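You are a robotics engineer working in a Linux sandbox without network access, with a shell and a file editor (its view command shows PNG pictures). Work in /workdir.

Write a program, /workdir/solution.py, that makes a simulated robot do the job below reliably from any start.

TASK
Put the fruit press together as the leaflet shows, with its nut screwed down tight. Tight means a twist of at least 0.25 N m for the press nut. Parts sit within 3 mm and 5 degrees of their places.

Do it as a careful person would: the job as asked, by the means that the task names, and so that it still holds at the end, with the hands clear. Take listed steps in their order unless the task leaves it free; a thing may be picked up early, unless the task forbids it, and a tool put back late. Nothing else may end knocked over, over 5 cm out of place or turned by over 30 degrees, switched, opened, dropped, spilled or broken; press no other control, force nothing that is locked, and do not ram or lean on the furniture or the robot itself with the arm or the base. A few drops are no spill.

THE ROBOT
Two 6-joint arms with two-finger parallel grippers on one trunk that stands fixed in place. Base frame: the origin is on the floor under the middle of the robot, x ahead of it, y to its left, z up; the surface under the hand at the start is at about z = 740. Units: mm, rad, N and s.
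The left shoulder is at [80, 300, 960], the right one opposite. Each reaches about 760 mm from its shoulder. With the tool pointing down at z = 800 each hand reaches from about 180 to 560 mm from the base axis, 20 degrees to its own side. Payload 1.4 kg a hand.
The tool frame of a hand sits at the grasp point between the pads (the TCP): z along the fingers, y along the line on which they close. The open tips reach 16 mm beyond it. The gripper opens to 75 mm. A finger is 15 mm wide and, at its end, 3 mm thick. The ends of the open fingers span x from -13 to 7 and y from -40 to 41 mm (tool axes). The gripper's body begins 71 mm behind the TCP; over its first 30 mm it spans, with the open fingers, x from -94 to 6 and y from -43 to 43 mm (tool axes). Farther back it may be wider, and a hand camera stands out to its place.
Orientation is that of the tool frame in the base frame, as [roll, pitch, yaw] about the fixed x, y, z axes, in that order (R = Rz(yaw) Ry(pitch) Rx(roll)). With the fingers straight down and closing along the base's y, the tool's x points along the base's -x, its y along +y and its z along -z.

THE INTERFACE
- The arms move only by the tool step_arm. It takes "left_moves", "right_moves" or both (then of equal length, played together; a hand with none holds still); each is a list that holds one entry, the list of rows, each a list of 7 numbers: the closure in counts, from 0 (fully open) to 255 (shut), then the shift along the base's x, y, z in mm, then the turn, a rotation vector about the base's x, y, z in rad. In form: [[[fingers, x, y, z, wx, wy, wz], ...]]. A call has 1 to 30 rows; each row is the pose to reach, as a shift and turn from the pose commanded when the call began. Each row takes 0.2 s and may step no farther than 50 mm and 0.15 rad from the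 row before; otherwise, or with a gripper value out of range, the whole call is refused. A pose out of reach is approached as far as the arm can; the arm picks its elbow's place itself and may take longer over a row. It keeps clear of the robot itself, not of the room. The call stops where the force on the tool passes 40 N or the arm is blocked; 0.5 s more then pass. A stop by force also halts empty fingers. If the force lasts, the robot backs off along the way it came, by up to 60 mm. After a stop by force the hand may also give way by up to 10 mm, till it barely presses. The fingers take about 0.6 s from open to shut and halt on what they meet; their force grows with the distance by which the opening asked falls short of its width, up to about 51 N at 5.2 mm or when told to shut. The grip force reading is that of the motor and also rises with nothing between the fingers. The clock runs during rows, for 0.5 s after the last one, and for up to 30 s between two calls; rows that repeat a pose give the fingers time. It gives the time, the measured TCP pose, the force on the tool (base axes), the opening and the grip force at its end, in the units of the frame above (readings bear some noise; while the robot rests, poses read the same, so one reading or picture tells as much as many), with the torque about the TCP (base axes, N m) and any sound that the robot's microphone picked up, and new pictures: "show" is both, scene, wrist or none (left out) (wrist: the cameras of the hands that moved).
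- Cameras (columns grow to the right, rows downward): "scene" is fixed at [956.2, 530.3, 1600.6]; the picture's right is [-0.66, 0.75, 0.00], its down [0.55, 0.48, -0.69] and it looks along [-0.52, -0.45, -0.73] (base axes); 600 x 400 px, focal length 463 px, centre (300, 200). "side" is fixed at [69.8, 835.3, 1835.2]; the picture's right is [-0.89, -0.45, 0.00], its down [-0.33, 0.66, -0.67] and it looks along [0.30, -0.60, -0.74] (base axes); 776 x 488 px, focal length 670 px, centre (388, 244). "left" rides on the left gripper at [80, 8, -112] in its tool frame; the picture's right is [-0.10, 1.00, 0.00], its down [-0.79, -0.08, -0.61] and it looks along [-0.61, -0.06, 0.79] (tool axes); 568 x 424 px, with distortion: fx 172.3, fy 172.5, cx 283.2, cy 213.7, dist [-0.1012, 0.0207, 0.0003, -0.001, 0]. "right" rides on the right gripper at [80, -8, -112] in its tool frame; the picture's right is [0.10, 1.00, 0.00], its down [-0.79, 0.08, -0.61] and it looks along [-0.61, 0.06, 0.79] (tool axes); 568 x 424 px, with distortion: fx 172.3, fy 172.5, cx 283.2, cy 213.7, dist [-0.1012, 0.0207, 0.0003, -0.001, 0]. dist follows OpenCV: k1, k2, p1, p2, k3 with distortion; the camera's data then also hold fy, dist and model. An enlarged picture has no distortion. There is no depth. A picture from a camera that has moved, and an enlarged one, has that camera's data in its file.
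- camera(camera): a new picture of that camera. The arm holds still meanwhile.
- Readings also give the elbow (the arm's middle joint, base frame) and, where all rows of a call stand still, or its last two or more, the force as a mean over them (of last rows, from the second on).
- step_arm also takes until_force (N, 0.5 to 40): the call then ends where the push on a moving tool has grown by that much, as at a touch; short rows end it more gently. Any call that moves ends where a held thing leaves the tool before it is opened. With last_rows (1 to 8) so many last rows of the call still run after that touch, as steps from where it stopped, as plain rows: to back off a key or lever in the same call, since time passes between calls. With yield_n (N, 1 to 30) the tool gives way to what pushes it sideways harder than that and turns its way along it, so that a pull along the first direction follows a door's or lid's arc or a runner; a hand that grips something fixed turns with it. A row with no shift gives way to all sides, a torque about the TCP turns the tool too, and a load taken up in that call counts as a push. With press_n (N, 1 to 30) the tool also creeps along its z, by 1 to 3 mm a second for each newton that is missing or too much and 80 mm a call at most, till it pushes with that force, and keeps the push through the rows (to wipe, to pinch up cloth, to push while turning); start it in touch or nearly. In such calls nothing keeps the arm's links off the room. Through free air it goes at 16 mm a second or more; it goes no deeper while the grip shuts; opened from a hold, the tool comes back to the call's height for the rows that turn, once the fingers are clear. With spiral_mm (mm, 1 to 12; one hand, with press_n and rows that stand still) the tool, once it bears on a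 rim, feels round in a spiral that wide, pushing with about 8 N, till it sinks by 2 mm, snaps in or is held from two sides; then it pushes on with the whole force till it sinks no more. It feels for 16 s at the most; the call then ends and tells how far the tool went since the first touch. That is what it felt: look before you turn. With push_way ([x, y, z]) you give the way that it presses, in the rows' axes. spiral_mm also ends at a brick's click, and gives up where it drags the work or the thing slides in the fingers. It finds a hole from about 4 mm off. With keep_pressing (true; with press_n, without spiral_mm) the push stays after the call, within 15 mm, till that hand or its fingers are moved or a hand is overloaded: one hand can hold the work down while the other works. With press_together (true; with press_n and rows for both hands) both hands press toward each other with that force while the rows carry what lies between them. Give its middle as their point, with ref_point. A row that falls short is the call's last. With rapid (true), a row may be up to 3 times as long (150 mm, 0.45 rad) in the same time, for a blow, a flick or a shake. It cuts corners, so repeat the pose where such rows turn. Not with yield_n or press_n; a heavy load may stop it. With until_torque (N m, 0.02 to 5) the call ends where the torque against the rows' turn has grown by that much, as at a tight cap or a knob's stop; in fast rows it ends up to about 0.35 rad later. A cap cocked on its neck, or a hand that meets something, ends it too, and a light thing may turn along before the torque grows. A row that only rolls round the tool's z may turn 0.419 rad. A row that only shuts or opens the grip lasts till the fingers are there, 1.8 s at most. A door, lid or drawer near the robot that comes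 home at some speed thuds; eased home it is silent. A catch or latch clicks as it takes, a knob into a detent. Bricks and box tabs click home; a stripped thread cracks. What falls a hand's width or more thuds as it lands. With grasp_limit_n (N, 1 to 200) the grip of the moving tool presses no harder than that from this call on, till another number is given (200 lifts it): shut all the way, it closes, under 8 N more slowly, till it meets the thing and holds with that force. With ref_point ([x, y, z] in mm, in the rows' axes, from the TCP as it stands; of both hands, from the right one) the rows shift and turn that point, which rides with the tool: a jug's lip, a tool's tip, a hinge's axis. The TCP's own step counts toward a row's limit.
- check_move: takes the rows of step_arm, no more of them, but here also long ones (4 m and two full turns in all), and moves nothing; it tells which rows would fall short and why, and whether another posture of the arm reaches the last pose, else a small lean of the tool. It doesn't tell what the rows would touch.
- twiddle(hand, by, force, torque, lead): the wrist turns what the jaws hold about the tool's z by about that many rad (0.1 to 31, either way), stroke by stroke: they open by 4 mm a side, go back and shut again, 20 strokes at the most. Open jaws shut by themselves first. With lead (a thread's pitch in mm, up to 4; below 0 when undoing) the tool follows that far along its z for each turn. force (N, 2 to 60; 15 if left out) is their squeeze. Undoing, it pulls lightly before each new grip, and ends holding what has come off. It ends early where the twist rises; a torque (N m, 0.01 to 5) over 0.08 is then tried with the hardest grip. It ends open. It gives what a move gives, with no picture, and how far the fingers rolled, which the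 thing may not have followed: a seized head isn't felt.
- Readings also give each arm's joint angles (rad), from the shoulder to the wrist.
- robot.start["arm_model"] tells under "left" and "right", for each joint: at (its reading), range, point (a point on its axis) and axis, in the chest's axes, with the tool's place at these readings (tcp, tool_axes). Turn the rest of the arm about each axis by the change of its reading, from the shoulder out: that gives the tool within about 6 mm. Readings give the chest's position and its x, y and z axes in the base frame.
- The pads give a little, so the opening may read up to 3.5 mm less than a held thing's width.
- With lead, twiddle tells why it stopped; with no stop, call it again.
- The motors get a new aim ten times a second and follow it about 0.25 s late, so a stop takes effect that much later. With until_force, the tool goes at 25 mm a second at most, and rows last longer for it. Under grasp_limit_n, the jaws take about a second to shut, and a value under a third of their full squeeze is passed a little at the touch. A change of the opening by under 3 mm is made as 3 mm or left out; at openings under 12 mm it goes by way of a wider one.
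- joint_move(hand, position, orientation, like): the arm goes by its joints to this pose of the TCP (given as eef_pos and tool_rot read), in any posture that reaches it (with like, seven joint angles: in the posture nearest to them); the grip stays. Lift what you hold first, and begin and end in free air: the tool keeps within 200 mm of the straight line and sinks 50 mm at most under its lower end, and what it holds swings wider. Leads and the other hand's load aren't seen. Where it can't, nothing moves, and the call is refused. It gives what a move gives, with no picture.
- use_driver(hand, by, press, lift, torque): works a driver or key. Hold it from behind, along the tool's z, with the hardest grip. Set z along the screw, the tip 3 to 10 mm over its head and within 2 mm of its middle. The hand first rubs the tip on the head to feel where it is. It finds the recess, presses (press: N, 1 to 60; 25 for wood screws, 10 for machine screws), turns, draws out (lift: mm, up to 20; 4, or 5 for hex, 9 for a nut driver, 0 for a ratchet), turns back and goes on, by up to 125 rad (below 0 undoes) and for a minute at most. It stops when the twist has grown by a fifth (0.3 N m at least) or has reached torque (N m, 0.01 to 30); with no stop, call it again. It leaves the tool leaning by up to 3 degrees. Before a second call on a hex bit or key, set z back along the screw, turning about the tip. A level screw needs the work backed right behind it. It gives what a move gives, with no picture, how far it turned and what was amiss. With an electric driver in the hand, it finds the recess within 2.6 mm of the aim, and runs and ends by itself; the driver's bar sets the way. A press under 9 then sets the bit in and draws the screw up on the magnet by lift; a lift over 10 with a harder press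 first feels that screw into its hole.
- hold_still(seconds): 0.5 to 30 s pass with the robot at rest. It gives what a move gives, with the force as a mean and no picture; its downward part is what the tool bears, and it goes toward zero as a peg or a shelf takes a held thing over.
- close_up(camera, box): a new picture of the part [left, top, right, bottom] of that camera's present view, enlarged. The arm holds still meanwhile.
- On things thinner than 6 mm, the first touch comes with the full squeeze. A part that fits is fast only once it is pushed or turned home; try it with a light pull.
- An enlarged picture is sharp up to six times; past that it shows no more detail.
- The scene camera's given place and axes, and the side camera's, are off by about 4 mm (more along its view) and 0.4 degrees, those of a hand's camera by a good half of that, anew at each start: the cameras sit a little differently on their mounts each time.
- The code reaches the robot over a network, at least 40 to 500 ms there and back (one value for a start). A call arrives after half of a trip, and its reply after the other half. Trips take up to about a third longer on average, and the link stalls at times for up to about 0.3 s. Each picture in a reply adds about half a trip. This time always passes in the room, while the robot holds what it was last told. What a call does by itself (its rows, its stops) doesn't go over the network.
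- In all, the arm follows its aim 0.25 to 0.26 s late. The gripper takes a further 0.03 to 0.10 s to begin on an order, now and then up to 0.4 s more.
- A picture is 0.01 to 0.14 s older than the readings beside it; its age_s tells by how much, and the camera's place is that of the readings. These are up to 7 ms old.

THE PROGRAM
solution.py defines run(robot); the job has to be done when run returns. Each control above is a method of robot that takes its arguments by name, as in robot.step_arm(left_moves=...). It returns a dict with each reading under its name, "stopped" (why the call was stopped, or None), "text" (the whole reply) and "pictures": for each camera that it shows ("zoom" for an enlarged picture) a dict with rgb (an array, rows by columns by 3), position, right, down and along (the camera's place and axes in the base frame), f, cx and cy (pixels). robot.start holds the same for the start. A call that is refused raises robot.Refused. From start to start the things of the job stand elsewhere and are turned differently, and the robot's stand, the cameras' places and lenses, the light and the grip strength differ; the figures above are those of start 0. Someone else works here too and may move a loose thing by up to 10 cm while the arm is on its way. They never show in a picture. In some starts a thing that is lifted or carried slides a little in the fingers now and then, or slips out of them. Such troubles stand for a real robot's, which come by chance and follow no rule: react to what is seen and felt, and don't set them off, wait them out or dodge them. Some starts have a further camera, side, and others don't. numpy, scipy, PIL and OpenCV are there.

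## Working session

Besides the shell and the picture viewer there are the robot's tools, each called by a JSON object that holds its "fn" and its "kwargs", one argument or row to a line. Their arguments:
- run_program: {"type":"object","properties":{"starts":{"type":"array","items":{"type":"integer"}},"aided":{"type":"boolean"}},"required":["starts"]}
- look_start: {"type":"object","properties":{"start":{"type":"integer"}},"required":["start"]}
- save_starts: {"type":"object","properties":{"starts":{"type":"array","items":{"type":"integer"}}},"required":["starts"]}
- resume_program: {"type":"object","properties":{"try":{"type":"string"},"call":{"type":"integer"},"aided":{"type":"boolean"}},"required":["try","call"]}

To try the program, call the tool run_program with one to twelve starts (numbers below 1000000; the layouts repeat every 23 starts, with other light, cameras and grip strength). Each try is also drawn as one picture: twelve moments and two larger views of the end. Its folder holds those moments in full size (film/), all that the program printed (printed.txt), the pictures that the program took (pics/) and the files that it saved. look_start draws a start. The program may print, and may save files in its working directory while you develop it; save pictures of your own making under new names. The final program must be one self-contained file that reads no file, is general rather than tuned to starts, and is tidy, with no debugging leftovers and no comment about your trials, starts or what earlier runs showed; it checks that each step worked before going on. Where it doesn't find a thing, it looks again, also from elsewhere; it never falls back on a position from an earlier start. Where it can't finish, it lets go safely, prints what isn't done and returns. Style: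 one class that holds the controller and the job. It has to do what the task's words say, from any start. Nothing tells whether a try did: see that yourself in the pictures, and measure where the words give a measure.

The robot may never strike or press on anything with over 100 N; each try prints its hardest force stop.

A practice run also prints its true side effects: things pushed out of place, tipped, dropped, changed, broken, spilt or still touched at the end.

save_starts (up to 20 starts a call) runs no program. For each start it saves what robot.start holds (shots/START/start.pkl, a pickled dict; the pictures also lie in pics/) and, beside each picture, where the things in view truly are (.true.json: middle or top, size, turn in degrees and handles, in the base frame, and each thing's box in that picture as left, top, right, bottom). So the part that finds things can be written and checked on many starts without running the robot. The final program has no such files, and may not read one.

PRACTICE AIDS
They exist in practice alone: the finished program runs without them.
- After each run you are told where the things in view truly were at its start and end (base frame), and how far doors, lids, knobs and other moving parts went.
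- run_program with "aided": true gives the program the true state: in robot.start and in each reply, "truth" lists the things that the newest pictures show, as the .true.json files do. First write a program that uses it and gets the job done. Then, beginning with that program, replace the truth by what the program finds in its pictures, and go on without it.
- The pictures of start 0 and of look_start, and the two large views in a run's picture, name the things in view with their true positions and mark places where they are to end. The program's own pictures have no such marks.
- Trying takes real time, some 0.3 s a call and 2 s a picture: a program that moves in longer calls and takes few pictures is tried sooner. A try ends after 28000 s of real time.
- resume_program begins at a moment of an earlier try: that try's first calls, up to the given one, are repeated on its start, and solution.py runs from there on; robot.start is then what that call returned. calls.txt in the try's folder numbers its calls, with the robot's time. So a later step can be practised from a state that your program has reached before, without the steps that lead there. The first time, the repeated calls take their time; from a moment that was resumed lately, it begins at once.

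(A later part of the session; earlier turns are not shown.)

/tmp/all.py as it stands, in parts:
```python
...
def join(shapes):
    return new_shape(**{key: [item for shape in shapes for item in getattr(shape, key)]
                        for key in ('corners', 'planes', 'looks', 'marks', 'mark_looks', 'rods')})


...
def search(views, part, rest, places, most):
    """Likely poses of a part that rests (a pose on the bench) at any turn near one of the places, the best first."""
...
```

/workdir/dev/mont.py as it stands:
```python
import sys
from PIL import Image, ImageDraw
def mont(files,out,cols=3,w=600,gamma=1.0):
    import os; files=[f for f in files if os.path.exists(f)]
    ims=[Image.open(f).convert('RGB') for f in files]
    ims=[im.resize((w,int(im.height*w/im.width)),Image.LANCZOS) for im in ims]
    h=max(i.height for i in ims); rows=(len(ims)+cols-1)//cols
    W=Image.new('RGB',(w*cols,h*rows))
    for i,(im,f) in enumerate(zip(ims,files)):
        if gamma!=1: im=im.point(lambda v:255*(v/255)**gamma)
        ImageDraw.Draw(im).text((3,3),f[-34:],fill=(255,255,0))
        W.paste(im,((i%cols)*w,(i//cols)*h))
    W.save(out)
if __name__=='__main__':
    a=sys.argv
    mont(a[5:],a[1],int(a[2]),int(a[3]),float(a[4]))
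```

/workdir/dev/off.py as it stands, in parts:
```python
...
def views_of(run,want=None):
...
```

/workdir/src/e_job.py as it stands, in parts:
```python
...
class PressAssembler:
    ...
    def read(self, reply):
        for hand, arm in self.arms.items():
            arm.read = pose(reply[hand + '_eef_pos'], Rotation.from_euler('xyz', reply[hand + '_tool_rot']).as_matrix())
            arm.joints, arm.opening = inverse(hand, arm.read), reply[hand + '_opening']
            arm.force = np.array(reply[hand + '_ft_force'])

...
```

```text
no hand can bring the block to its place; trying again
CHAOS FAILED block no hand can bring the block to its place
no hand can bring the block to its place
not done: block, stave, hoop, collar, nut

start 77: the program ran to its end; ended at 801 s after 352 calls; force stops 0; side effects: none; picture: runs/030_start77/film.png
truly, at the start (base frame, mm): oak stave middle [520.0, 177.0, 798.0], turned -99.0 degrees; oak stave middle [514.0, 135.0, 798.0], turned -99.0 degrees; oak stave middle [508.0, 94.0, 798.0], turned -99.0 degrees; oak stave middle [502.0, 52.0, 798.0], turned -99.0 degrees; oak stave middle [495.0, 10.0, 798.0], turned -99.0 degrees; oak stave middle [505.0, -290.0, 798.0], turned -83.0 degrees; oak stave middle [510.0, -332.0, 798.0], turned -83.0 degrees; oak stave middle [516.0, -373.0, 798.0], turned -83.0 degrees; oak stave middle [521.0, -415.0, 798.0], turned -83.0 degrees; oak stave middle [527.0, -456.0, 798.0], turned -83.0 degrees; steel hoop middle [741.0, 164.0, 751.0], turned -110.0 degrees; half plate middle [411.0, -334.0, 761.0], turned -84.0 degrees; press block middle [632.0, -319.0, 773.0], turned -117.0 degrees; half plate middle [421.0, -480.0, 761.0], turned -83.0 degrees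; press block middle [663.0, -404.0, 773.0], turned -101.0 degrees; thrust collar middle [379.0, -97.0, 748.0], turned -98.0 degrees
truly, at the end (base frame, mm): oak stave middle [520.0, 177.0, 798.0], turned -99.0 degrees; oak stave middle [514.0, 135.0, 798.0], turned -99.0 degrees; oak stave middle [508.0, 94.0, 798.0], turned -99.0 degrees; oak stave middle [502.0, 52.0, 798.0], turned -99.0 degrees; oak stave middle [495.0, 10.0, 798.0], turned -99.0 degrees; oak stave middle [505.0, -290.0, 798.0], turned -83.0 degrees; oak stave middle [510.0, -332.0, 798.0], turned -83.0 degrees; oak stave middle [516.0, -373.0, 798.0], turned -83.0 degrees; oak stave middle [521.0, -415.0, 798.0], turned -83.0 degrees; oak stave middle [527.0, -456.0, 798.0], turned -83.0 degrees; steel hoop middle [741.0, 164.0, 751.0], turned -110.0 degrees; half plate middle [550.0, -150.0, 806.0], turned -90.0 degrees; press block middle [748.0, -127.0, 752.0], turned 168.0 degrees; half plate middle [491.0, -150.0, 806.0], turned 90.0 degrees; press block middle [520.0, -125.0, 840.0], turned -90.0 degrees; thrust collar middle [379.0, -97.0, 748.0], turned -98.0 degrees
the strainer slipped out of the fingers; trying again
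the half plate slipped out of the fingers; trying again
the block slipped out of the fingers; trying again
the block slipped out of the fingers; trying again
no hand can bring the block to its place; trying again
no hand can bring the block to its place; trying again
no hand can bring the block to its place; trying again
no hand can bring the block to its place; trying again
no hand can bring the block to its place; trying again
no hand can bring the block to its place; trying again
no hand can bring the block to its place; trying again
no hand can bring the block to its place; trying again
CHAOS FAILED block no hand can bring the block to its place
no hand can bring the block to its place
not done: block, stave, hoop, collar, nut

start 78: the program ran to its end; ended at 698 s after 351 calls; force stops 0; side effects: none; picture: runs/030_start78/film.png
truly, at the start (base frame, mm): oak stave middle [487.0, 277.0, 798.0], turned -90.0 degrees; oak stave middle [487.0, 235.0, 798.0], turned -90.0 degrees; oak stave middle [487.0, 193.0, 798.0], turned -90.0 degrees; oak stave middle [487.0, 151.0, 798.0], turned -90.0 degrees; oak stave middle [486.0, 109.0, 798.0], turned -90.0 degrees; oak stave middle [486.0, -198.0, 798.0], turned -81.0 degrees; oak stave middle [492.0, -239.0, 798.0], turned -81.0 degrees; oak stave middle [499.0, -281.0, 798.0], turned -81.0 degrees; oak stave middle [505.0, -322.0, 798.0], turned -81.0 degrees; oak stave middle [511.0, -364.0, 798.0], turned -81.0 degrees; steel hoop middle [637.0, 316.0, 751.0], turned -67.0 degrees; half plate middle [387.0, -159.0, 761.0], turned -112.0 degrees; press block middle [616.0, -188.0, 773.0], turned -70.0 degrees; half plate middle [399.0, -426.0, 761.0], turned -77.0 degrees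; press block middle [605.0, -275.0, 773.0], turned -80.0 degrees; thrust collar middle [401.0, 87.0, 748.0], turned -67.0 degrees
truly, at the end (base frame, mm): oak stave middle [487.0, 277.0, 798.0], turned -90.0 degrees; oak stave middle [487.0, 235.0, 798.0], turned -90.0 degrees; oak stave middle [487.0, 193.0, 798.0], turned -90.0 degrees; oak stave middle [487.0, 151.0, 798.0], turned -90.0 degrees; oak stave middle [486.0, 109.0, 798.0], turned -90.0 degrees; oak stave middle [486.0, -198.0, 798.0], turned -81.0 degrees; oak stave middle [492.0, -239.0, 798.0], turned -81.0 degrees; oak stave middle [499.0, -281.0, 798.0], turned -81.0 degrees; oak stave middle [505.0, -322.0, 798.0], turned -81.0 degrees; oak stave middle [511.0, -364.0, 798.0], turned -81.0 degrees; steel hoop middle [637.0, 316.0, 751.0], turned -67.0 degrees; half plate middle [550.0, -51.0, 806.0], turned -90.0 degrees; press block middle [682.0, -116.0, 752.0], turned 7.0 degrees; half plate middle [491.0, -50.0, 806.0], turned 90.0 degrees; press block middle [520.0, -26.0, 840.0], turned -90.0 degrees; thrust collar middle [401.0, 87.0, 748.0], turned -67.0 degrees
the strainer slipped out of the fingers; trying again
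no hand can bring the strainer to its place; trying again
no hand can bring the strainer to its place; trying again
no hand can bring the strainer to its place; trying again
no hand can bring the strainer to its place; trying again
no hand can bring the strainer to its place; trying again
no hand can bring the strainer to its place; trying again
no hand can bring the strainer to its place; trying again
CHAOS FAILED strainer no hand can bring the strainer to its place
the half plate slipped out of the fingers; trying again
the block slipped out of the fingers; trying again
the block slipped out of the fingers; trying again
no hand can bring the block to its place; trying again
no hand can bring the block to its place; trying again
no hand can bring the block to its place; trying again
no hand can bring the block to its place; trying again
no hand can bring the block to its place; trying again
no hand can bring the block to its place; trying again
no hand can bring the block to its place; trying again
no hand can bring the block to its place; trying again
CHAOS FAILED block no hand can bring the block to its place
no hand can bring the block to its place
not done: block, stave, hoop, collar, nut

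start 80: the program ran to its end; ended at 801 s after 385 calls; force stops 0; side effects: none; picture: runs/030_start80/film.png
truly, at the start (base frame, mm): oak stave middle [174.0, 610.0, 798.0], turned -39.0 degrees; oak stave middle [207.0, 584.0, 798.0], turned -39.0 degrees; oak stave middle [240.0, 558.0, 798.0], turned -39.0 degrees; oak stave middle [273.0, 531.0, 798.0], turned -39.0 degrees; oak stave middle [305.0, 505.0, 798.0], turned -39.0 degrees; oak stave middle [578.0, 187.0, 798.0], turned -42.0 degrees; oak stave middle [609.0, 158.0, 798.0], turned -42.0 degrees; oak stave middle [640.0, 130.0, 798.0], turned -42.0 degrees; oak stave middle [671.0, 102.0, 798.0], turned -42.0 degrees; oak stave middle [702.0, 74.0, 798.0], turned -42.0 degrees; steel hoop middle [335.0, 726.0, 751.0], turned -13.0 degrees; half plate middle [447.0, 206.0, 761.0], turned -25.0 degrees; press block middle [579.0, 311.0, 773.0], turned -15.0 degrees; half plate middle [536.0, 68.0, 761.0], turned -55.0 degrees; press block middle [730.0, 236.0, 773.0], turned -12.0 degrees; thrust collar middle [271.0, 380.0, 748.0], turned -61.0 degrees
truly, at the end (base frame, mm): oak stave middle [174.0, 610.0, 798.0], turned -39.0 degrees; oak stave middle [207.0, 584.0, 798.0], turned -39.0 degrees; oak stave middle [240.0, 558.0, 798.0], turned -39.0 degrees; oak stave middle [273.0, 531.0, 798.0], turned -39.0 degrees; oak stave middle [305.0, 505.0, 798.0], turned -39.0 degrees; oak stave middle [578.0, 187.0, 798.0], turned -41.0 degrees; oak stave middle [609.0, 158.0, 798.0], turned -42.0 degrees; oak stave middle [640.0, 130.0, 798.0], turned -42.0 degrees; oak stave middle [671.0, 102.0, 798.0], turned -42.0 degrees; oak stave middle [702.0, 74.0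, 798.0], turned -42.0 degrees; steel hoop middle [335.0, 726.0, 751.0], turned -13.0 degrees; half plate middle [460.0, 389.0, 806.0], turned -45.0 degrees; press block middle [421.0, 385.0, 840.0], turned -46.0 degrees; half plate middle [418.0, 347.0, 806.0], turned 135.0 degrees; press block middle [771.0, 206.0, 752.0], turned 95.0 degrees; thrust collar middle [271.0, 380.0, 748.0], turned -61.0 degrees
no hand can bring the strainer to its place; trying again
the left hand finds no place to look from; trying again
no hand can bring the strainer to its place; trying again
no hand can bring the strainer to its place; trying again
no hand can bring the strainer to its place; trying again
no hand can bring the strainer to its place; trying again
no hand can bring the strainer to its place; trying again
no hand can bring the strainer to its place; trying again
CHAOS FAILED strainer no hand can bring the strainer to its place
the half plate is not where it was; trying again
the half plate slipped out of the fingers; trying again
the block slipped out of the fingers; trying again
the block is not where it was; trying again
the block slipped out of the fingers; trying again
no hand can bring the block to its place; trying again
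no hand can bring the block to its place; trying again
no hand can bring the block to its place; trying again
no hand can bring the block to its place; trying again
no hand can bring the block to its place; trying again
no hand can bring the block to its place; trying again
no hand can bring the block to its place; trying again
CHAOS FAILED block no hand can bring the block to its place
no hand can bring the block to its place
not done: block, stave, hoop, collar, nut

start 82: the program ran to its end; ended at 2022 s after 859 calls; force stops 0; side effects: none; picture: runs/030_start82/film.png
truly, at the start (base frame, mm): oak stave middle [522.0, 278.0, 798.0], turned -93.0 degrees; oak stave middle [520.0, 236.0, 798.0], turned -93.0 degrees; oak stave middle [517.0, 194.0, 798.0], turned -93.0 degrees; oak stave middle [515.0, 152.0, 798.0], turned -93.0 degrees; oak stave middle [512.0, 110.0, 798.0], turned -93.0 degrees; oak stave middle [502.0, -236.0, 798.0], turned -93.0 degrees; oak stave middle [500.0, -278.0, 798.0], turned -93.0 degrees; oak stave middle [497.0, -320.0, 798.0], turned -93.0 degrees; oak stave middle [495.0, -361.0, 798.0], turned -93.0 degrees; oak stave middle [493.0, -403.0, 798.0], turned -93.0 degrees; steel hoop middle [738.0, 265.0, 751.0], turned -64.0 degrees; half plate middle [395.0, -190.0, 761.0], turned -69.0 degrees; press block middle [627.0, -209.0, 773.0], turned -127.0 degrees; half plate middle [403.0, -336.0, 761.0], turned -74.0 degrees; press block middle [607.0, -283.0, 773.0], turned -91.0 degrees; thrust collar middle [373.0, 1.0, 748.0], turned -83.0 degrees
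truly, at the end (base frame, mm): oak stave middle [606.0, -150.0, 779.0], turned 127.0 degrees; oak stave middle [456.0, -30.0, 835.0], turned 162.0 degrees; oak stave middle [481.0, -104.0, 835.0], turned -126.0 degrees; oak stave middle [481.0, 4.0, 835.0], turned -54.0 degrees; oak stave middle [520.0, 17.0, 835.0], turned -90.0 degrees; oak stave middle [520.0, -117.0, 835.0], turned -90.0 degrees; oak stave middle [584.0, -70.0, 835.0], turned -18.0 degrees; oak stave middle [559.0, -104.0, 835.0], turned -54.0 degrees; oak stave middle [584.0, -30.0, 835.0], turned 18.0 degrees; oak stave middle [560.0, 4.0, 835.0], turned 54.0 degrees; steel hoop middle [521.0, -51.0, 877.0], turned -141.0 degrees; half plate middle [549.0, -49.0, 806.0], turned -90.0 degrees; press block middle [520.0, -23.0, 840.0], turned -90.0 degrees; half plate middle [491.0, -50.0, 806.0], turned 90.0 degrees; press block middle [520.0, -75.0, 840.0], turned -90.0 degrees; thrust collar middle [393.0, 232.0, 752.0], turned -144.0 degrees
the half plate slipped out of the fingers; trying again
the block slipped out of the fingers; trying again
the stave slipped out of the fingers; trying again
the stave slipped out of the fingers; trying again
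no hand can bring the stave to its place; trying again
no hand can bring the stave to its place; trying again
no hand can bring the stave to its place; trying again
no hand can bring the stave to its place; trying again
no hand can bring the stave to its place; trying again
no hand can bring the stave to its place; trying again
no hand can bring the stave to its place; trying again
no hand can bring the stave to its place; trying again
CHAOS FAILED stave no hand can bring the stave to its place
the hoop slipped out of the fingers; trying again
the collar slipped out of the fingers; trying again
the collar is not where it was; trying again
the collar is lost; trying again
the collar is lost; trying again
the collar is lost; trying again
the collar is lost; trying again
the collar is lost; trying again
the collar is lost; trying again
CHAOS FAILED collar the collar is lost
the collar is lost
not done: collar, nut

start 84: the program ran to its end; ended at 1902 s after 971 calls; force stops 0; side effects: none; picture: runs/030_start84/film.png
truly, at the start (base frame, mm): oak stave middle [510.0, 299.0, 798.0], turned -90.0 degrees; oak stave middle [510.0, 257.0, 798.0], turned -90.0 degrees; oak stave middle [510.0, 215.0, 798.0], turned -90.0 degrees; oak stave middle [510.0, 173.0, 798.0], turned -90.0 degrees; oak stave middle [510.0, 131.0, 798.0], turned -90.0 degrees; oak stave middle [486.0, -274.0, 798.0], turned -86.0 degrees; oak stave middle [488.0, -316.0, 798.0], turned -86.0 degrees; oak stave middle [491.0, -358.0, 798.0], turned -86.0 degrees; oak stave middle [494.0, -400.0, 798.0], turned -86.0 degrees; oak stave middle [496.0, -442.0, 798.0], turned -86.0 degrees; steel hoop middle [739.0, 265.0, 751.0], turned -100.0 degrees; half plate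 middle [401.0, -245.0, 761.0], turned -83.0 degrees; press block middle [534.0, -204.0, 773.0], turned -116.0 degrees; half plate middle [384.0, -407.0, 761.0], turned -95.0 degrees; press block middle [637.0, -249.0, 773.0], turned -96.0 degrees; thrust collar middle [379.0, 125.0, 748.0], turned -73.0 degrees
truly, at the end (base frame, mm): oak stave middle [742.0, 145.0, 747.0], turned 96.0 degrees; oak stave middle [560.0, 5.0, 835.0], turned -126.0 degrees; oak stave middle [584.0, -29.0, 835.0], turned -162.0 degrees; oak stave middle [482.0, -103.0, 835.0], turned -126.0 degrees; oak stave middle [457.0, -30.0, 835.0], turned 162.0 degrees; oak stave middle [481.0, 4.0, 835.0], turned -54.0 degrees; oak stave middle [520.0, 17.0, 835.0], turned -90.0 degrees; oak stave middle [520.0, -116.0, 835.0], turned -90.0 degrees; oak stave middle [559.0, -104.0, 835.0], turned -54.0 degrees; oak stave middle [584.0, -70.0, 835.0], turned -18.0 degrees; steel hoop middle [522.0, -47.0, 877.0], turned -118.0 degrees; half plate middle [549.0, -49.0, 806.0], turned -90.0 degrees; press block middle [534.0, -75.0, 840.0], turned -91.0 degrees; half plate middle [491.0, -50.0, 806.0], turned 90.0 degrees; press block middle [520.0, -24.0, 840.0], turned -89.0 degrees; thrust collar middle [521.0, -51.0, 881.0], turned 2.0 degrees
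the left arm was stopped: the held thing left the tool; trying again
the strainer slipped out of the fingers; trying again
no hand can bring the strainer to its place; trying again
no hand can bring the strainer to its place; trying again
no hand can bring the strainer to its place; trying again
no hand can bring the strainer to its place; trying again
no hand can bring the strainer to its place; trying again
no hand can bring the strainer to its place; trying again
CHAOS FAILED strainer no hand can bring the strainer to its place
the half plate slipped out of the fingers; trying again
the block slipped out of the fingers; trying again
the block slipped out of the fingers; trying again
the stave slipped out of the fingers; trying again
the fingers do not get around the hoop; trying again
no hand can bring the stave to its place; trying again
no hand can bring the stave to its place; trying again
no hand can bring the stave to its place; trying again
no hand can bring the stave to its place; trying again
no hand can bring the stave to its place; trying again
no hand can bring the stave to its place; trying again
no hand can bring the stave to its place; trying again
CHAOS FAILED stave no hand can bring the stave to its place
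the collar slipped out of the fingers; trying again
the nut slipped out of the fingers; trying again
the press is put together and its nut is tight
```

```bash
cd /workdir; for r in 69 70 71 73 74 75; do echo "#### $r"; grep "CHAOS\|TROUBLE\|make_out\|=== STEP" runs/030_start$r/log.txt | grep -v "=== STEP\|no hand can\|is lost" | cut -c1-7,14-220 | sed 's/  */ /g; s/(v[0-9 v]*)//; s/TROUBLE the [a-z ]* slipped out of the fingers//' | awk 'NF>1' | awk '{k=$2" "$3" "$4" "substr($5,1,3)" "substr($6,1,3); if(k!=p)print; p=k}' | cut -c1-175 | head -40; done
```

```text
#### 69
 157.6 CHAOS slip half plate at [357.7 -111.6 752.2 y-25.6 t2.2] local [-157.65 -62.25 12.17] open 0.0
 180.9 make_out half plate  True [358.8 -95.4 739.2 y-26.8 t1.4] truth [([390.0, -109.0, 761.0], -117.0, 0), ([375.0, -368.0, 761.0], -88.0, 0)]
 248.3 CHAOS slip half plate at [437.8 -437.9 936.4 y3.9 t17.8] local [ -76.88 -388.12 196.4 ] open 0.0
 262.4 make_out half plate  True [453.0 -426.0 739.1 y-5.1 t0.1] truth [([551.0, -50.0, 806.0], -90.0, 0), ([489.0, -428.0, 761.0], -95.0, 0)]
 356.9 CHAOS slip block at [668.1 -284.1 833.9 y104.5 t6.2] local [ 153.37 -233.9 93.85] open 0.0
 369.8 make_out block  True [676.1 -391.9 751.4 y-101.5 t90.1] truth [([621.0, -247.0, 773.0], -86.0, 0), ([676.0, -358.0, 752.0], -164.0, 90)]
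 472.6 CHAOS slip block at [518.2 -69.8 827.4 y90.1 t1.1] local [ 2.84 -19.99 87.42] open 0.0
 496.9 make_out block  True [520.5 -74.4 806.1 y-92.5 t0.3] truth [([525.0, -74.0, 840.0], -93.0, 0), ([519.0, -25.0, 840.0], -91.0, 180)]
 628.9 CHAOS slip stave at [533.0 97.6 905.2 y69.6 t7.1] local [ 17.1 147.42 165.19] open 0.0
 668.8 make_out stave  True [609.0 96.2 756.6 y66.6 t90.0] truth [([659.0, 76.0, 756.0], -113.0, 90)]
 764.0 make_out stave  True [555.4 4.9 785.6 y54.0 t0.3] truth [([559.0, 4.0, 835.0], 54.0, 180)]
 792.3 CHAOS slip stave at [591.4 -284.5 950.2 y87.5 t19.4] local [ 76.73 -234.59 210.16] open 0.0
 818.6 make_out stave  True [591.4 -300.6 756.4 y106.7 t90.0] truth [([559.0, 4.0, 835.0], 54.0, 180), ([645.0, -285.0, 756.0], -73.0, 90)]
 930.4 CHAOS slip stave at [493.6 -170.2 865.4 y89.0 t1.1] local [ -21.39 -120.72 125.37] open 0.0
 955.8 make_out stave  True [397.3 -139.3 748.3 y55.1 t90.2] truth [([559.0, 4.0, 835.0], 54.0, 180), ([526.0, -219.0, 798.0], -96.0, 4), ([443.0, -169.0, 748.0], -126.0, 90),
1024.8 CHAOS slip stave at [530.8 -131.4 926.4 y86.5 t11.0] local [ 15.64 -81.58 186.43] open 0.0
1050.9 make_out stave  False [531.1 -132.7 740.0 y86.4 t10.9] truth [([559.0, 4.0, 835.0], 54.0, 180), ([705.0, -290.0, 745.0], -18.0, 90), ([560.0, -104.0, 835.0], 126.0, 180
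1078.2 make_out stave  True [731.1 -330.5 744.8 y27.1 t90.0] truth [([559.0, 4.0, 835.0], 54.0, 180), ([705.0, -290.0, 745.0], -18.0, 90), ([560.0, -104.0, 835.0], 126.0, 180)
1107.9 CHAOS slip stave at [517.7 16.4 819.9 y89.9 t0.4] local [ 2.04 66.24 79.92] open 0.0
1143.8 make_out stave  True [476.2 132.3 762.8 y-3.4 t89.7] truth [([559.0, 4.0, 835.0], 54.0, 180), ([516.0, 96.0, 763.0], -37.0, 90), ([705.0, -290.0, 745.0], -18.0, 90), ([
1215.4 TROUBLE the fingers do not get around the stave
1254.0 make_out stave  True [501.2 203.8 748.8 y90.5 t0.4] truth [([559.0, 4.0, 835.0], 54.0, 180), ([551.0, 244.0, 752.0], -178.0, 90), ([705.0, -290.0, 745.0], -18.0, 90), (
1270.4 make_out stave  True [368.1 -68.3 759.0 y89.9 t89.7] truth [([559.0, 4.0, 835.0], 54.0, 180), ([551.0, 244.0, 752.0], -178.0, 90), ([705.0, -290.0, 745.0], -18.0, 90), 
1432.2 make_out stave  True [730.4 -331.1 744.1 y113.7 t89.5] truth [([559.0, 4.0, 835.0], 54.0, 180), ([551.0, 244.0, 752.0], -178.0, 90), ([705.0, -290.0, 745.0], -18.0, 90)
1467.4 make_out stave  True [729.9 -330.7 744.9 y-84.2 t90.3] truth [([559.0, 4.0, 835.0], 54.0, 180), ([551.0, 244.0, 752.0], -178.0, 90), ([705.0, -290.0, 745.0], -18.0, 90)
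1535.0 make_out stave  True [730.9 -331.6 744.6 y95.1 t89.6] truth [([559.0, 4.0, 835.0], 54.0, 180), ([551.0, 244.0, 752.0], -178.0, 90), ([705.0, -290.0, 745.0], -18.0, 90),
1608.0 make_out stave  True [729.4 -330.4 745.1 y-85.7 t90.5] truth [([559.0, 4.0, 835.0], 54.0, 180), ([551.0, 244.0, 752.0], -178.0, 90), ([705.0, -290.0, 745.0], -18.0, 90)
1641.3 make_out stave  True [730.0 -331.1 744.7 y-157.4 t89.9] truth [([559.0, 4.0, 835.0], 54.0, 180), ([551.0, 244.0, 752.0], -178.0, 90), ([705.0, -290.0, 745.0], -18.0, 90
1677.8 make_out stave  True [729.2 -330.4 745.0 y-91.4 t90.5] truth [([559.0, 4.0, 835.0], 54.0, 180), ([551.0, 244.0, 752.0], -178.0, 90), ([705.0, -290.0, 745.0], -18.0, 90)
1785.6 make_out stave  True [728.8 -329.6 745.3 y-69.1 t90.6] truth [([559.0, 4.0, 835.0], 54.0, 180), ([551.0, 244.0, 752.0], -178.0, 90), ([705.0, -290.0, 745.0], -18.0, 90)
1819.1 make_out stave  True [729.3 -330.3 745.3 y-81.2 t90.5] truth [([559.0, 4.0, 835.0], 54.0, 180), ([551.0, 244.0, 752.0], -178.0, 90), ([705.0, -290.0, 745.0], -18.0, 90)
1855.1 make_out stave  True [730.6 -330.7 745.0 y146.6 t89.4] truth [([559.0, 4.0, 835.0], 54.0, 180), ([551.0, 244.0, 752.0], -178.0, 90), ([705.0, -290.0, 745.0], -18.0, 90)
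1888.3 make_out stave  True [729.6 -330.3 745.3 y-75.7 t90.4] truth [([559.0, 4.0, 835.0], 54.0, 180), ([551.0, 244.0, 752.0], -178.0, 90), ([705.0, -290.0, 745.0], -18.0, 90)
1921.6 make_out stave  True [730.2 -330.6 744.9 y131.9 t89.5] truth [([559.0, 4.0, 835.0], 54.0, 180), ([551.0, 244.0, 752.0], -178.0, 90), ([705.0, -290.0, 745.0], -18.0, 90)
1954.0 make_out stave  True [729.0 -330.7 744.8 y-85.1 t90.4] truth [([559.0, 4.0, 835.0], 54.0, 180), ([551.0, 244.0, 752.0], -178.0, 90), ([705.0, -290.0, 745.0], -18.0, 90)
1962.6 CHAOS move hoop [641.5 303.4 740.0 y1.4 t0.0] -> [659.8 342.6 740.0 y10.9 t0.0]
1974.5 TROUBLE the hoop is not where it was
2016.1 make_out hoop  False [659.7 342.5 740.0 y-159.1 t0.0] truth [([645.0, 303.0, 751.0], -83.0, 0)]
2023.3 make_out hoop  True [640.5 304.0 741.3 y66.6 t0.9] truth [([645.0, 303.0, 751.0], -83.0, 0)]
2044.3 CHAOS slide [1.0 0.0 3.9 | 0.0 3.5 -0.0]
#### 70
 115.9 CHAOS slip strainer at [411.1 -52.5 818.8 y-0.2 t0.3] local [-116.43 -0.94 78.83] open 0.0
 136.2 make_out strainer  True [411.9 -40.5 803.0 y-179.1 t49.3] truth []
 188.7 CHAOS slip half plate at [377.3 -409.3 800.5 y-19.8 t4.6] local [-148.37 -358.56 60.54] open 0.0
 203.0 make_out half plate  True [364.4 -378.4 742.0 y-19.7 t0.6] truth [([409.0, -163.0, 761.0], -87.0, 0), ([387.0, -386.0, 761.0], -110.0, 0)]
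 254.7 CHAOS move half plate [385.8 -166.0 740.0 y2.9 t0.0] -> [306.7 -205.3 740.0 y24.5 t0.0]
 263.6 TROUBLE the half plate is not where it was
 275.2 make_out half plate  True [386.0 -166.0 740.0 y2.9 t0.6] truth [([409.0, -163.0, 761.0], -87.0, 0), ([551.0, -50.0, 806.0], -90.0, 0)]
 298.7 CHAOS slip half plate at [373.0 -194.3 782.9 y25.7 t2.0] local [-153.66 -143.66 42.88] open 0.0
 309.8 make_out half plate  True [363.9 -198.4 739.9 y14.5 t0.3] truth [([386.0, -189.0, 761.0], -75.0, 0), ([551.0, -50.0, 806.0], -90.0, 0)]
 394.9 CHAOS slip block at [643.2 -183.3 869.5 y84.4 t12.5] local [ 116.47 -131.86 129.5 ] open 0.0
 407.4 make_out block  True [649.0 -232.0 739.7 y93.4 t0.5] truth [([642.0, -230.0, 773.0], -86.0, 0), ([614.0, -321.0, 773.0], -75.0, 0)]
 536.0 CHAOS slip stave at [564.5 -411.8 875.8 y89.3 t12.4] local [ 38.2 -360.64 135.79] open 0.0
 559.3 make_out stave  True [537.3 -319.7 757.4 y8.1 t89.6] truth [([539.0, -366.0, 756.0], 8.0, 90)]
 722.7 CHAOS slip stave at [523.9 -256.4 868.0 y89.7 t1.9] local [ -2.9 -205.29 127.95] open 0.0
 746.4 make_out stave  True [540.3 -273.7 744.9 y29.1 t89.6] truth [([580.0, -255.0, 745.0], -70.0, 90), ([584.0, -71.0, 835.0], 162.0, 180)]
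 908.0 CHAOS slide [2.1 -0.0 -2.6 | 0.0 -0.8 0.0]
1052.6 CHAOS slip collar at [535.4 72.0 943.1 y30.4 t15.8] local [ 7.52 123.31 203.12] open 0.0
1065.2 make_out collar  True [515.3 117.3 755.2 y156.7 t33.1] truth [([507.0, 117.0, 756.0], -175.0, 148)]
1072.2 TROUBLE the collar is not where it was
1084.6 make_out collar  True [515.0 112.3 763.0 y43.1 t147.0] truth [([507.0, 117.0, 756.0], -175.0, 148)]
1167.0 CHAOS slip nut at [489.9 232.3 848.8 y46.5 t7.9] local [-38.56 283.42 108.81] open 0.0
1177.6 make_out nut  False [490.1 233.6 740.0 y46.7 t7.9] truth []
1278.1 make_out nut  True [377.0 239.7 757.5 y99.4 t89.6] truth []
1319.4 TROUBLE the nut is not where it was
1329.5 make_out nut  False [377.1 239.7 757.5 y99.4 t89.6] truth []
1503.4 make_out nut  True [377.1 236.5 759.2 y-71.7 t88.7] truth []
1528.3 TROUBLE the fingers missed the nut
1539.0 make_out nut  True [377.2 237.2 758.0 y107.2 t87.7] truth []
1565.6 TROUBLE the fingers missed the nut
1576.4 make_out nut  True [377.5 236.6 757.4 y109.6 t86.5] truth []
1603.1 TROUBLE the fingers missed the nut
1613.5 make_out nut  True [377.6 236.5 757.8 y109.8 t86.0] truth []
1640.6 TROUBLE the fingers missed the nut
1651.5 make_out nut  True [377.9 235.9 757.1 y111.6 t85.9] truth []
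1672.1 TROUBLE the fingers missed the nut
1683.8 make_out nut  True [377.4 235.6 758.8 y110.1 t90.2] truth []
1707.4 TROUBLE the fingers missed the nut
1707.4 CHAOS FAILED nut the fingers missed the nut
#### 71
 169.7 CHAOS slip strainer at [467.1 180.2 795.8 y-7.8 t0.5] local [-105.85 179.13 55.75] open 0.0
 182.9 make_out strainer  False [467.5 181.4 740.0 y-7.7 t0.5] truth []
 236.4 make_out strainer  True [813.6 94.3 741.9 y11.3 t89.7] truth []
 262.9 make_out strainer  False [813.5 94.2 741.9 y11.3 t89.7] truth []
 269.3 make_out strainer  True [829.0 -36.8 743.5 y70.6 t0.6] truth []
 291.8 make_out strainer  False [829.0 -36.8 743.5 y70.6 t0.6] truth []
 297.3 make_out strainer  True [823.7 -139.9 743.2 y-106.6 t90.5] truth []
 312.2 make_out strainer  False [823.6 -139.9 743.2 y-106.6 t90.5] truth []
 331.9 make_out strainer  True [824.9 -34.7 742.7 y59.7 t89.7] truth []
 345.3 make_out strainer  False [825.0 -34.7 742.7 y59.7 t89.7] truth []
 350.7 make_out strainer  True [813.9 118.4 736.7 y3.6 t0.5] truth []
 374.4 make_out strainer  True [813.6 119.2 736.2 y4.5 t0.9] truth []
 408.4 CHAOS move half plate [434.4 -279.1 740.0 y-17.7 t0.0] -> [383.2 -310.3 740.0 y-22.6 t0.0]
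 435.1 CHAOS slip half plate at [530.9 -82.1 892.1 y17.1 t8.0] local [-43.14 -83.57 152.1 ] open 0.0
 447.3 make_out half plate  False [531.6 -83.7 740.0 y17.0 t8.0] truth [([471.0, -92.0, 23.0], 75.0, 130), ([458.0, -289.0, 761.0], -109.0, 0)]
 474.2 make_out half plate  True [435.4 -280.5 739.2 y-18.3 t0.5] truth [([471.0, -92.0, 23.0], 75.0, 130), ([458.0, -289.0, 761.0], -109.0, 0)]
 534.6 TROUBLE the half plate is not where it was
 544.9 make_out half plate  False [383.1 -310.4 740.0 y-22.6 t0.0] truth [([471.0, -92.0, 23.0], 75.0, 130), ([600.0, -1.0, 806.0], -90.0, 0)]
#### 73
 76.3 CHAOS move holder [435.0 197.6 740.0 y-11.2 t0.0] -> [346.8 213.8 740.0 y-20.2 t0.0]
 100.8 TROUBLE the holder is not where it was
 121.0 make_out holder  True [436.1 197.2 741.3 y168.5 t0.2] truth []
 139.4 CHAOS slip strainer at [449.9 124.4 801.0 y-8.7 t1.5] local [-70.18 177.41 60.95] open 0.0
 153.3 make_out strainer  True [450.7 163.6 742.7 y1.1 t89.5] truth []
 373.6 CHAOS slip half plate at [383.7 -190.1 841.3 y23.9 t3.8] local [-135.83 -137.03 101.31] open 0.0
 393.2 make_out half plate  True [371.0 -188.5 739.1 y28.9 t1.2] truth [([397.0, -171.0, 761.0], -61.0, 0), ([412.0, -400.0, 761.0], -80.0, 0)]
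 450.5 CHAOS slip half plate at [390.7 -409.0 829.3 y9.4 t5.1] local [-128.23 -356.2 89.32] open 0.0
 463.4 make_out half plate  True [400.1 -405.4 739.4 y6.9 t0.9] truth [([550.0, -49.0, 806.0], -90.0, 0), ([431.0, -397.0, 761.0], -83.0, 0)]
 537.2 CHAOS slip block at [542.2 22.9 949.3 y91.2 t11.5] local [ 22.75 75.64 209.32] open 0.0
 559.1 make_out block  True [587.1 217.6 776.0 y-134.6 t102.5] truth [([644.0, -232.0, 773.0], -65.0, 0), ([591.0, 187.0, 769.0], -135.0, 103)]
 647.9 CHAOS slip block at [600.8 -165.0 873.0 y105.2 t6.0] local [ 81.6 -111.95 132.96] open 0.0
 670.5 make_out block  True [666.7 -168.2 751.2 y113.0 t89.5] truth [([658.0, -133.0, 752.0], -172.0, 90), ([520.0, -24.0, 840.0], 90.0, 0)]
#### 74
 112.1 CHAOS slip strainer at [357.6 285.9 818.8 y44.5 t0.3] local [-114.55 -1.64 78.79] open 0.0
 124.6 make_out strainer  True [462.8 245.4 751.9 y-3.1 t104.2] truth []
 256.7 CHAOS slip half plate at [639.5 40.6 851.7 y49.0 t7.9] local [ -88.82 -374.21 111.65] open 0.0
 270.3 make_out half plate  True [603.8 11.9 740.3 y36.3 t0.4] truth [([444.0, 190.0, 761.0], -15.0, 0), ([628.0, 30.0, 761.0], -54.0, 0)]
 340.7 CHAOS slip half plate at [446.8 126.4 796.7 y74.8 t3.9] local [-164.37 -177.09 56.67] open 0.0
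 354.1 make_out half plate  True [442.4 136.5 740.1 y68.9 t0.6] truth [([453.0, 165.0, 761.0], -21.0, 0), ([458.0, 389.0, 806.0], -45.0, 0)]
 401.1 CHAOS move block [577.4 385.0 740.0 y138.8 t0.0] -> [614.7 405.5 740.0 y143.3 t0.0]
 408.5 TROUBLE the block is not where it was
 419.6 make_out block  True [579.8 386.4 738.9 y138.2 t0.7] truth [([580.0, 386.0, 773.0], -41.0, 0), ([703.0, 260.0, 773.0], -74.0, 0)]
 508.7 CHAOS slip stave at [395.5 481.8 888.9 y95.1 t11.1] local [ 51.23 109.91 148.86] open 0.0
 532.4 make_out stave  True [411.1 497.6 756.6 y104.4 t90.2] truth [([461.0, 509.0, 756.0], -76.0, 90)]
 619.2 CHAOS slip stave at [311.6 509.8 802.8 y122.1 t2.5] local [ 11.61 189.06 62.82] open 0.0
 643.3 make_out stave  True [286.7 509.4 748.3 y131.4 t0.2] truth []
 770.3 CHAOS slip stave at [361.5 571.2 909.6 y131.8 t15.9] local [ 90.23 197.03 169.56] open 0.0
 795.1 make_out stave  True [345.5 502.5 744.6 y-12.9 t89.7] truth [([379.0, 540.0, 745.0], -130.0, 90)]
 846.9 TROUBLE the fingers missed the stave
 873.0 make_out stave  True [261.2 657.8 773.7 y-46.8 t89.9] truth [([226.0, 623.0, 773.0], -136.0, 90)]
1038.8 CHAOS slide [3.6 0.0 3.6 | -0.0 -3.4 0.0]
1193.1 CHAOS slip stave at [640.2 124.7 821.3 y-32.6 t9.0] local [ -28.92 -315.76 81.31] open 0.0
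1219.7 make_out stave  True [541.1 38.8 756.5 y132.0 t90.0] truth [([486.0, 320.0, 835.0], 135.0, 180), ([579.0, 73.0, 756.0], -48.0, 90)]
1318.6 CHAOS slip hoop at [405.2 591.9 890.2 y85.6 t5.1] local [135.75 180.67 150.21] open 0.0
1346.7 make_out hoop  True [378.0 627.7 741.6 y6.1 t0.7] truth [([380.0, 627.0, 751.0], -96.0, 0)]
1389.8 make_out hoop  True [436.3 367.1 866.7 y55.5 t0.6] truth [([438.0, 367.0, 877.0], -113.0, 0)]
1389.8 CHAOS move collar [289.9 318.9 740.0 y0.0 t0.0] -> [230.4 301.8 740.0 y-16.3 t0.0]
1400.4 TROUBLE the collar is not where it was
1417.5 make_out collar  True [289.8 318.7 740.3 y0.0 t0.2] truth [([292.0, 318.0, 748.0], -73.0, 0)]
1447.0 CHAOS slip collar at [380.1 370.0 937.9 y39.6 t11.6] local [-39.07 41.62 197.95] open 0.0
1459.8 make_out collar  False [380.3 369.1 740.0 y39.4 t11.6] truth [([44.0, 350.0, 8.0], 99.0, 0)]
1490.7 TROUBLE the left hand finds no place to look from
1508.8 make_out collar  False [380.3 369.1 740.0 y39.4 t11.6] truth [([44.0, 350.0, 8.0], 99.0, 0)]
1540.5 TROUBLE the left hand finds no place to look from
1558.0 make_out collar  False [380.3 369.1 740.0 y39.4 t11.6] truth [([44.0, 350.0, 8.0], 99.0, 0)]
1588.5 TROUBLE the left hand finds no place to look from
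1605.9 make_out collar  False [380.3 369.1 740.0 y39.4 t11.6] truth [([44.0, 350.0, 8.0], 99.0, 0)]
1635.6 TROUBLE the left hand finds no place to look from
1652.8 make_out collar  False [380.3 369.1 740.0 y39.4 t11.6] truth [([44.0, 350.0, 8.0], 99.0, 0)]
1684.4 TROUBLE the left hand finds no place to look from
1701.7 make_out collar  False [380.3 369.1 740.0 y39.4 t11.6] truth [([44.0, 350.0, 8.0], 99.0, 0)]
1732.3 TROUBLE the left hand finds no place to look from
1750.0 make_out collar  False [380.4 369.1 740.0 y39.4 t11.6] truth [([44.0, 350.0, 8.0], 99.0, 0)]
#### 75
 134.1 CHAOS slip half plate at [476.7 -260.0 1014.4 y-5.2 t22.7] local [ -90.34 -211.93 274.38] open 0.0
 152.4 make_out half plate  True [515.8 -245.9 797.2 y-4.8 t90.1] truth [([523.0, -226.0, 766.0], -4.0, 90), ([428.0, -384.0, 761.0], -86.0, 0)]
```

```bash
cd /workdir; cat > dev/co.py <<'X'
# compact chaos outcomes
import sys,re,glob
for f in sorted(glob.glob('/workdir/runs/%s*/log.txt'%sys.argv[1])):
    if len(sys.argv)>2 and f.split('start')[1].split('/')[0] not in sys.argv[2:]: continue
    ev=None; print('##',f.split('/')[-2])
    def flush(res):
        global ev
        if ev and (res!='ok' or len(ev['tr'])>1 or '-v' in sys.argv): print('  ',ev['t'],ev['what'],'|',' '.join(dict.fromkeys(ev['mo']))[:110],'|',ev['truth'][:70],'|',';'.join(dict.fromkeys(ev['tr'][1:]))[:90],'=>',res)
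        ev=None
    for l in open(f):
        m=re.search(r'CHAOS (slip|move) ([a-z ]+?) (at )?\[([-\d.]+) ([-\d.]+) ([-\d.]+)',l)
        if m:
            if ev: ev['what']+=' +'+m[1]
            else: ev=dict(t=l.split()[0],what='%s %s h%d'%(m[1],m[2],float(m[6])-740),mo=[],tr=[],truth='')
        elif 'TROUBLE' in l:
            if not ev: ev=dict(t=l.split()[0],what='REAL',mo=[],tr=[''],truth='')
            ev['tr'].append(l.split('TROUBLE')[1].strip().replace('the ',''))
        elif 'make_out' in l and ev:
            m=re.search(r'(True|False) \[([-\d.]+) ([-\d.]+) ([-\d.]+) y([-\d.]+) t([-\d.]+)\] truth (.*)',l)
            ev['mo'].append('(%d,%d,%d,t%d)'%(round(float(m[2]),-1),round(float(m[3]),-1),float(m[4]),round(float(m[6]),-1)) if m[1]=='True' else 'F')
            ev['truth']=re.sub(r'\.0| ','',m[7])
        elif 'CHAOS FAILED' in l: flush('FAILED')
        elif '=== STEP' in l or ' END ' in l: flush('ok')
X
python dev/co.py 030
```

```text
## 030_start69
   1024.8 slip stave h186 +slip | F (730,-330,744,t90) (480,130,762,t90) | [([559,4,835],54,180),([516,96,763],-37,90),([705,-290,745],-18,90),([ | stave slipped out of fingers => ok
   1215.4 REAL | (500,200,748,t0) (370,-70,759,t90) | [([559,4,835],54,180),([551,244,752],-178,90),([705,-290,745],-18,90), | fingers do not get around stave => ok
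   1394.8 REAL | (730,-330,744,t90) (730,-330,745,t90) | [([559,4,835],54,180),([551,244,752],-178,90),([705,-290,745],-18,90), | no hand can bring stave to its place => FAILED
   1687.9 REAL | (730,-330,744,t90) (730,-330,745,t90) | [([559,4,835],54,180),([551,244,752],-178,90),([705,-290,745],-18,90), | no hand can bring stave to its place => FAILED
   1974.5 REAL | F (640,300,741,t0) | [([645,303,751],-83,0)] | hoop is not where it was => ok
   2102.8 REAL +slip | (410,360,740,t0) F | [] | nut is not where it was;nut slipped out of fingers;nut is lost => FAILED
## 030_start70
   263.6 REAL +slip | (390,-170,740,t0) (360,-200,739,t0) | [([386,-189,761],-75,0),([551,-50,806],-90,0)] | half plate is not where it was;half plate slipped out of fingers => ok
   1052.6 slip collar h203 | (520,120,755,t30) (520,110,763,t150) | [([507,117,756],-175,148)] | collar is not where it was => ok
   1167.0 slip nut h108 | F (380,240,757,t90) (380,240,759,t90) (380,240,758,t90) | [] | nut is not where it was;nut is lost;fingers missed nut => FAILED
## 030_start71
   169.7 slip strainer h55 | F (810,90,741,t90) (830,-40,743,t0) (820,-140,743,t90) (820,-30,742,t90) (810,120,736,t0) | [] | no hand can bring strainer to its place => FAILED
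   534.6 REAL | F | [([471,-92,23],75,130),([600,-1,806],-90,0)] | half plate is not where it was;half plate is lost => FAILED
## 030_start73
   100.8 REAL +slip | (440,200,741,t0) (450,160,742,t90) | [] | holder is not where it was;strainer slipped out of fingers => ok
   647.9 slip block h133 | (670,-170,751,t90) | [([658,-133,752],-172,90),([520,-24,840],90,0)] | no hand can bring block to its place => FAILED
## 030_start74
   112.1 slip strainer h78 | (460,250,751,t100) | [] | no hand can bring strainer to its place => FAILED
   408.5 REAL | (580,390,738,t0) | [([580,386,773],-41,0),([703,260,773],-74,0)] | block is not where it was => ok
   770.3 slip stave h169 | (350,500,744,t90) (260,660,773,t90) | [([226,623,773],-136,90)] | fingers missed stave => ok
   1400.4 REAL +slip | (290,320,740,t0) F | [([44,350,8],99,0)] | collar is not where it was;collar slipped out of fingers;left hand finds no place to look  => FAILED
## 030_start75
   189.6 REAL | (520,-250,796,t90) | [([523,-226,766],-4,90),([599,-50,806],-90,0)] | no hand can bring half plate to its place => FAILED
## 030_start76
   105.0 slip strainer h72 | F (790,-70,741,t90) (820,80,742,t90) (830,80,743,t90) | [] | no hand can bring strainer to its place => FAILED
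   481.4 slip block h205 +slip | (590,210,752,t90) (730,-170,739,t0) | [([727,-168,773],-63,0),([621,193,752],168,90)] | block slipped out of fingers => ok
   597.5 REAL | (650,180,751,t90) | [([569,-25,840],-90,0),([621,193,752],168,90)] | no hand can bring block to its place => FAILED
## 030_start77
   426.5 slip block h156 +slip | (780,-130,750,t90) (690,-390,739,t0) | [([748,-127,752],168,90),([687,-394,773],-96,0)] | block slipped out of fingers => ok
   540.9 REAL | (780,-130,751,t90) (780,-130,752,t90) | [([748,-127,752],168,90),([520,-125,840],-90,0)] | no hand can bring block to its place => FAILED
## 030_start78
   109.1 slip strainer h90 | (380,0,742,t90) (380,0,741,t90) | [] | no hand can bring strainer to its place => FAILED
   383.4 slip block h174 +slip | (680,-150,751,t90) (660,-240,739,t0) | [([682,-116,752],7,90),([664,-235,773],-84,0)] | block slipped out of fingers => ok
   461.9 REAL | (680,-150,751,t90) | [([682,-116,752],7,90),([520,-26,840],-90,0)] | no hand can bring block to its place => FAILED
## 030_start80
   67.1 REAL | F (170,460,751,t70) (170,460,750,t70) (170,460,749,t70) (170,460,748,t70) | [] | no hand can bring strainer to its place;left hand finds no place to look from => FAILED
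   260.4 REAL +slip | (510,50,741,t0) (460,160,739,t0) | [([459,389,806],-45,0),([476,187,761],-32,0)] | half plate is not where it was;half plate slipped out of fingers => ok
   372.9 slip block h160 | (650,340,751,t90) (610,290,751,t90) | [([642,305,752],33,90),([730,236,773],-12,0)] | block is not where it was => ok
   563.3 slip block h64 | (740,200,751,t90) (740,210,749,t90) (740,200,749,t90) (740,210,750,t90) | [([421,385,840],-46,0),([771,206,752],95,90)] | no hand can bring block to its place => FAILED
## 030_start82
   149.1 REAL | (370,-210,739,t0) | [([398,-191,761],-66,0),([403,-336,761],-74,0)] | half plate slipped out of fingers => ok
   411.5 slip stave h82 +slip | (580,-120,815,t140) F (560,-340,746,t90) | [([606,-150,779],127,137),([611,-319,745],173,90)] | stave slipped out of fingers => ok
   914.4 REAL | (580,-120,815,t140) | [([606,-150,779],127,137),([560,4,835],54,180)] | no hand can bring stave to its place => FAILED
   1316.5 slip collar h210 | F (390,230,759,t180) | [([393,232,752],-144,165)] | collar is not where it was;collar is lost => FAILED
## 030_start84
   110.3 slip strainer h71 | F (720,-80,743,t90) (720,-80,744,t90) (720,-80,745,t90) (720,-80,747,t90) | [] | strainer slipped out of fingers;no hand can bring strainer to its place => FAILED
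   1306.7 REAL | F (510,110,745,t90) (730,270,740,t0) (480,110,743,t90) (480,110,744,t90) | [([742,145,747],96,89)] | fingers do not get around hoop;no hand can bring stave to its place => FAILED
```

```bash
cd /workdir; cat > dev/real.py <<'X'
import sys,re,glob
for f in sorted(glob.glob('/workdir/runs/0[123]*/log.txt')):
    L=open(f).read().split('\n'); lifts=0; first=None
    for i,l in enumerate(L):
        if re.search(r' take [{a-z]',l): lifts+=1
        if 'ROBOT' in l and 'left the tool' in l:
            tr=[k for k in range(i) if re.search(r' \. call',L[k])]
            print(f.split('/')[-2],'lift',lifts,'t',l.split()[0],re.sub(r'\s+',' ',l)[12:150].split('[')[0],'| prev:',' '.join(L[tr[-1]].split()[:7]),'|',[re.sub(r'\s+',' ',x)[12:60] for x in L[i-3:i] if 'travel' in x or 'lower' in x],'|',[x.split('{')[1][:8] for x in L[:i] if ' take {' in x][-1:])
X
python dev/real.py | cut -c1-260
```

```text
019_start6 lift 6 t 281.8 OBOT step_arm stopped in row 22 (right hand): the held thing left the tool; the commanded pose is now the measured one  | prev: 276.6 354 . call 157 r 4 | ['ravel right [621.4 -28.3 922.4 y-161.9 t134.9]'] | ['stave ri']
019_start8 lift 21 t 806.5 ROBOT step_arm stopped in row 3 (left hand): the held thing left the tool; the commanded pose is now the measured one  | prev: 804.8 1056 . call 527 l 4 | ['travel left [535.8 -81.0 927.1 y160.1 t129.4]'] | ['hoop lef']
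023_start2 lift 3 t 232.5 OBOT step_arm stopped in row 2 (right hand): the held thing left the tool; the commanded pose is now the measured one  | prev: 230.2 231 . call 99 r 21 | [] | ['half pla']
023_start2 lift 3 t 233.5 OBOT joint_move stopped (right hand): the held thing left the tool; the commanded pose is now the measured one  | prev: 232.5 234 . call 101 r 2 | [] | ['half pla']
027_start25 lift 7 t 338.6 OBOT step_arm stopped in row 4 (right hand): the held thing left the tool; the commanded pose is now the measured one  | prev: 336.5 499 . call 175 r 4 | ['ravel right [531.5 35.1 897.2 y180.0 t125.0]'] | ['block ri']
027_start33 lift 2 t 161.7 OBOT step_arm stopped in row 4 (left hand): the held thing left the tool; the commanded pose is now the measured one  | prev: 158.8 235 . call 62 l 1 | [] | ['strainer']
027_start33 lift 9 t 489.4 OBOT step_arm stopped in row 1 (right hand): the held thing left the tool; the commanded pose is now the measured one  | prev: 487.9 644 . call 230 r 4 | ['ravel right [459.8 -50.7 868.8 y-179.9 t150.3]'] | ['half pla']
027_start36 lift 6 t 294.6 OBOT step_arm stopped in row 3 (left hand): the held thing left the tool; the commanded pose is now the measured one  | prev: 290.1 409 . call 100 l 1 | [] | ['strainer']
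028_start56 lift 2 t 138.3 OBOT step_arm stopped in row 4 (left hand): the held thing left the tool; the commanded pose is now the measured one  | prev: 135.6 290 . call 58 l 1 | [] | ['half pla']
028_start59 lift 16 t 618.1 ROBOT step_arm stopped in row 4 (left hand): the held thing left the tool; the commanded pose is now the measured one  | prev: 616.5 1311 . call 374 l 4 | ['travel left [578.1 -7.8 924.7 y120.0 t129.6]'] | ['hoop lef']
030_start82 lift 2 t 149.1 OBOT step_arm stopped in row 4 (right hand): the held thing left the tool; the commanded pose is now the measured one  | prev: 145.9 257 . call 56 r 4 | [] | ['half pla']
030_start84 lift 1 t 112.2 OBOT step_arm stopped in row 1 (left hand): the held thing left the tool; the commanded pose is now the measured one  | prev: 110.3 211 . call 44 l 1 | [] | ['strainer']
```

```bash
cd /workdir; for r in 71 74 76 78 84 80; do grep "make_out strainer\|make_out holder" runs/030_start$r/log.txt | head -3 | cut -c1-7,14-120| sed "s/^/$r /"; done; cat > /tmp/v.py <<'X'
exec(open('/workdir/dev/off.py').read())
fs=[]
for a in sys.argv[2:]:
    run,n=a.split(':'); 
    v=views_of(run,[int(n)])[int(n)]; f='/tmp/%s_%s.png'%(run[-2:],n); cv2.imwrite(f,v.raw[...,::-1]); fs.append(f)
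os.system('python /workdir/dev/mont.py /workdir/pics/%s 3 520 0.7 %s'%(sys.argv[1],' '.join(fs)))
X
cp /tmp/v.py dev/vw.py
```

```text
71  182.9    make_out strainer (v22 v23 v24) False [467.5 181.4 740.0 y-7.7 t0.5] truth []
71  189.4    make_out strainer (v22 v23 v24 v25 v26) False [467.6 181.4 740.0 y-7.7 t0.5] truth []
71  202.8    make_out strainer (v27 v28 v29) False [467.7 181.3 740.0 y-7.7 t0.5] truth []
74  124.6    make_out strainer (v16 v17 v18) True [462.8 245.4 751.9 y-3.1 t104.2] truth []
74  140.2    make_out strainer (v19 v20 v21) True [462.9 245.4 751.9 y-2.0 t104.2] truth []
74  155.6    make_out strainer (v22 v23 v24) True [463.0 245.5 751.9 y-0.9 t104.2] truth []
76  124.4    make_out strainer (v16 v17 v18) False [443.7 178.1 740.0 y-179.2 t2.4] truth []
76  130.7    make_out strainer (v16 v17 v18 v19 v20) False [443.7 178.2 740.0 y-179.2 t2.4] truth []
76  144.4    make_out strainer (v21 v22 v23) False [443.9 178.2 740.0 y-179.3 t2.4] truth []
78  128.3    make_out strainer (v16 v17 v18) True [380.5 -2.3 742.7 y-9.8 t89.4] truth []
78  142.5    make_out strainer (v19 v20 v21) True [380.6 -2.1 742.3 y-12.3 t88.9] truth []
78  155.8    make_out strainer (v22 v23 v24) True [380.8 -2.1 741.9 y-12.0 t88.4] truth []
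84  131.3    make_out strainer (v18 v19 v20) False [392.9 -52.6 740.0 y0.3 t0.3] truth []
84  137.2    make_out strainer (v18 v19 v20 v21 v22) False [392.9 -52.6 740.0 y0.3 t0.3] truth []
84  149.0    make_out strainer (v23 v24 v25) False [392.8 -52.6 740.0 y0.3 t0.3] truth []
80   98.9    make_out strainer (v15 v16 v17) False [139.5 393.3 748.0 y26.4 t0.0] truth []
80  104.4    make_out strainer (v15 v16 v17 v18 v19) False [139.6 393.3 748.0 y26.4 t0.0] truth []
80  117.7    make_out strainer (v20 v21 v22) False [139.6 393.2 748.0 y26.4 t0.0] truth []
```

```bash
cd /workdir; python dev/vw.py m025.png 030_start71:29 030_start74:17 030_start76:18 030_start78:17 030_start84:21 030_start80:16; grep "CHAOS" runs/030_start80/log.txt | head -2
```

```text
  67.1   171  CHAOS move holder [156.3 444.0 740.0 y27.2 t0.0] -> [139.6 393.3 740.0 y26.4 t0.0]
 213.1   397  CHAOS FAILED strainer no hand can bring the strainer to its place
```

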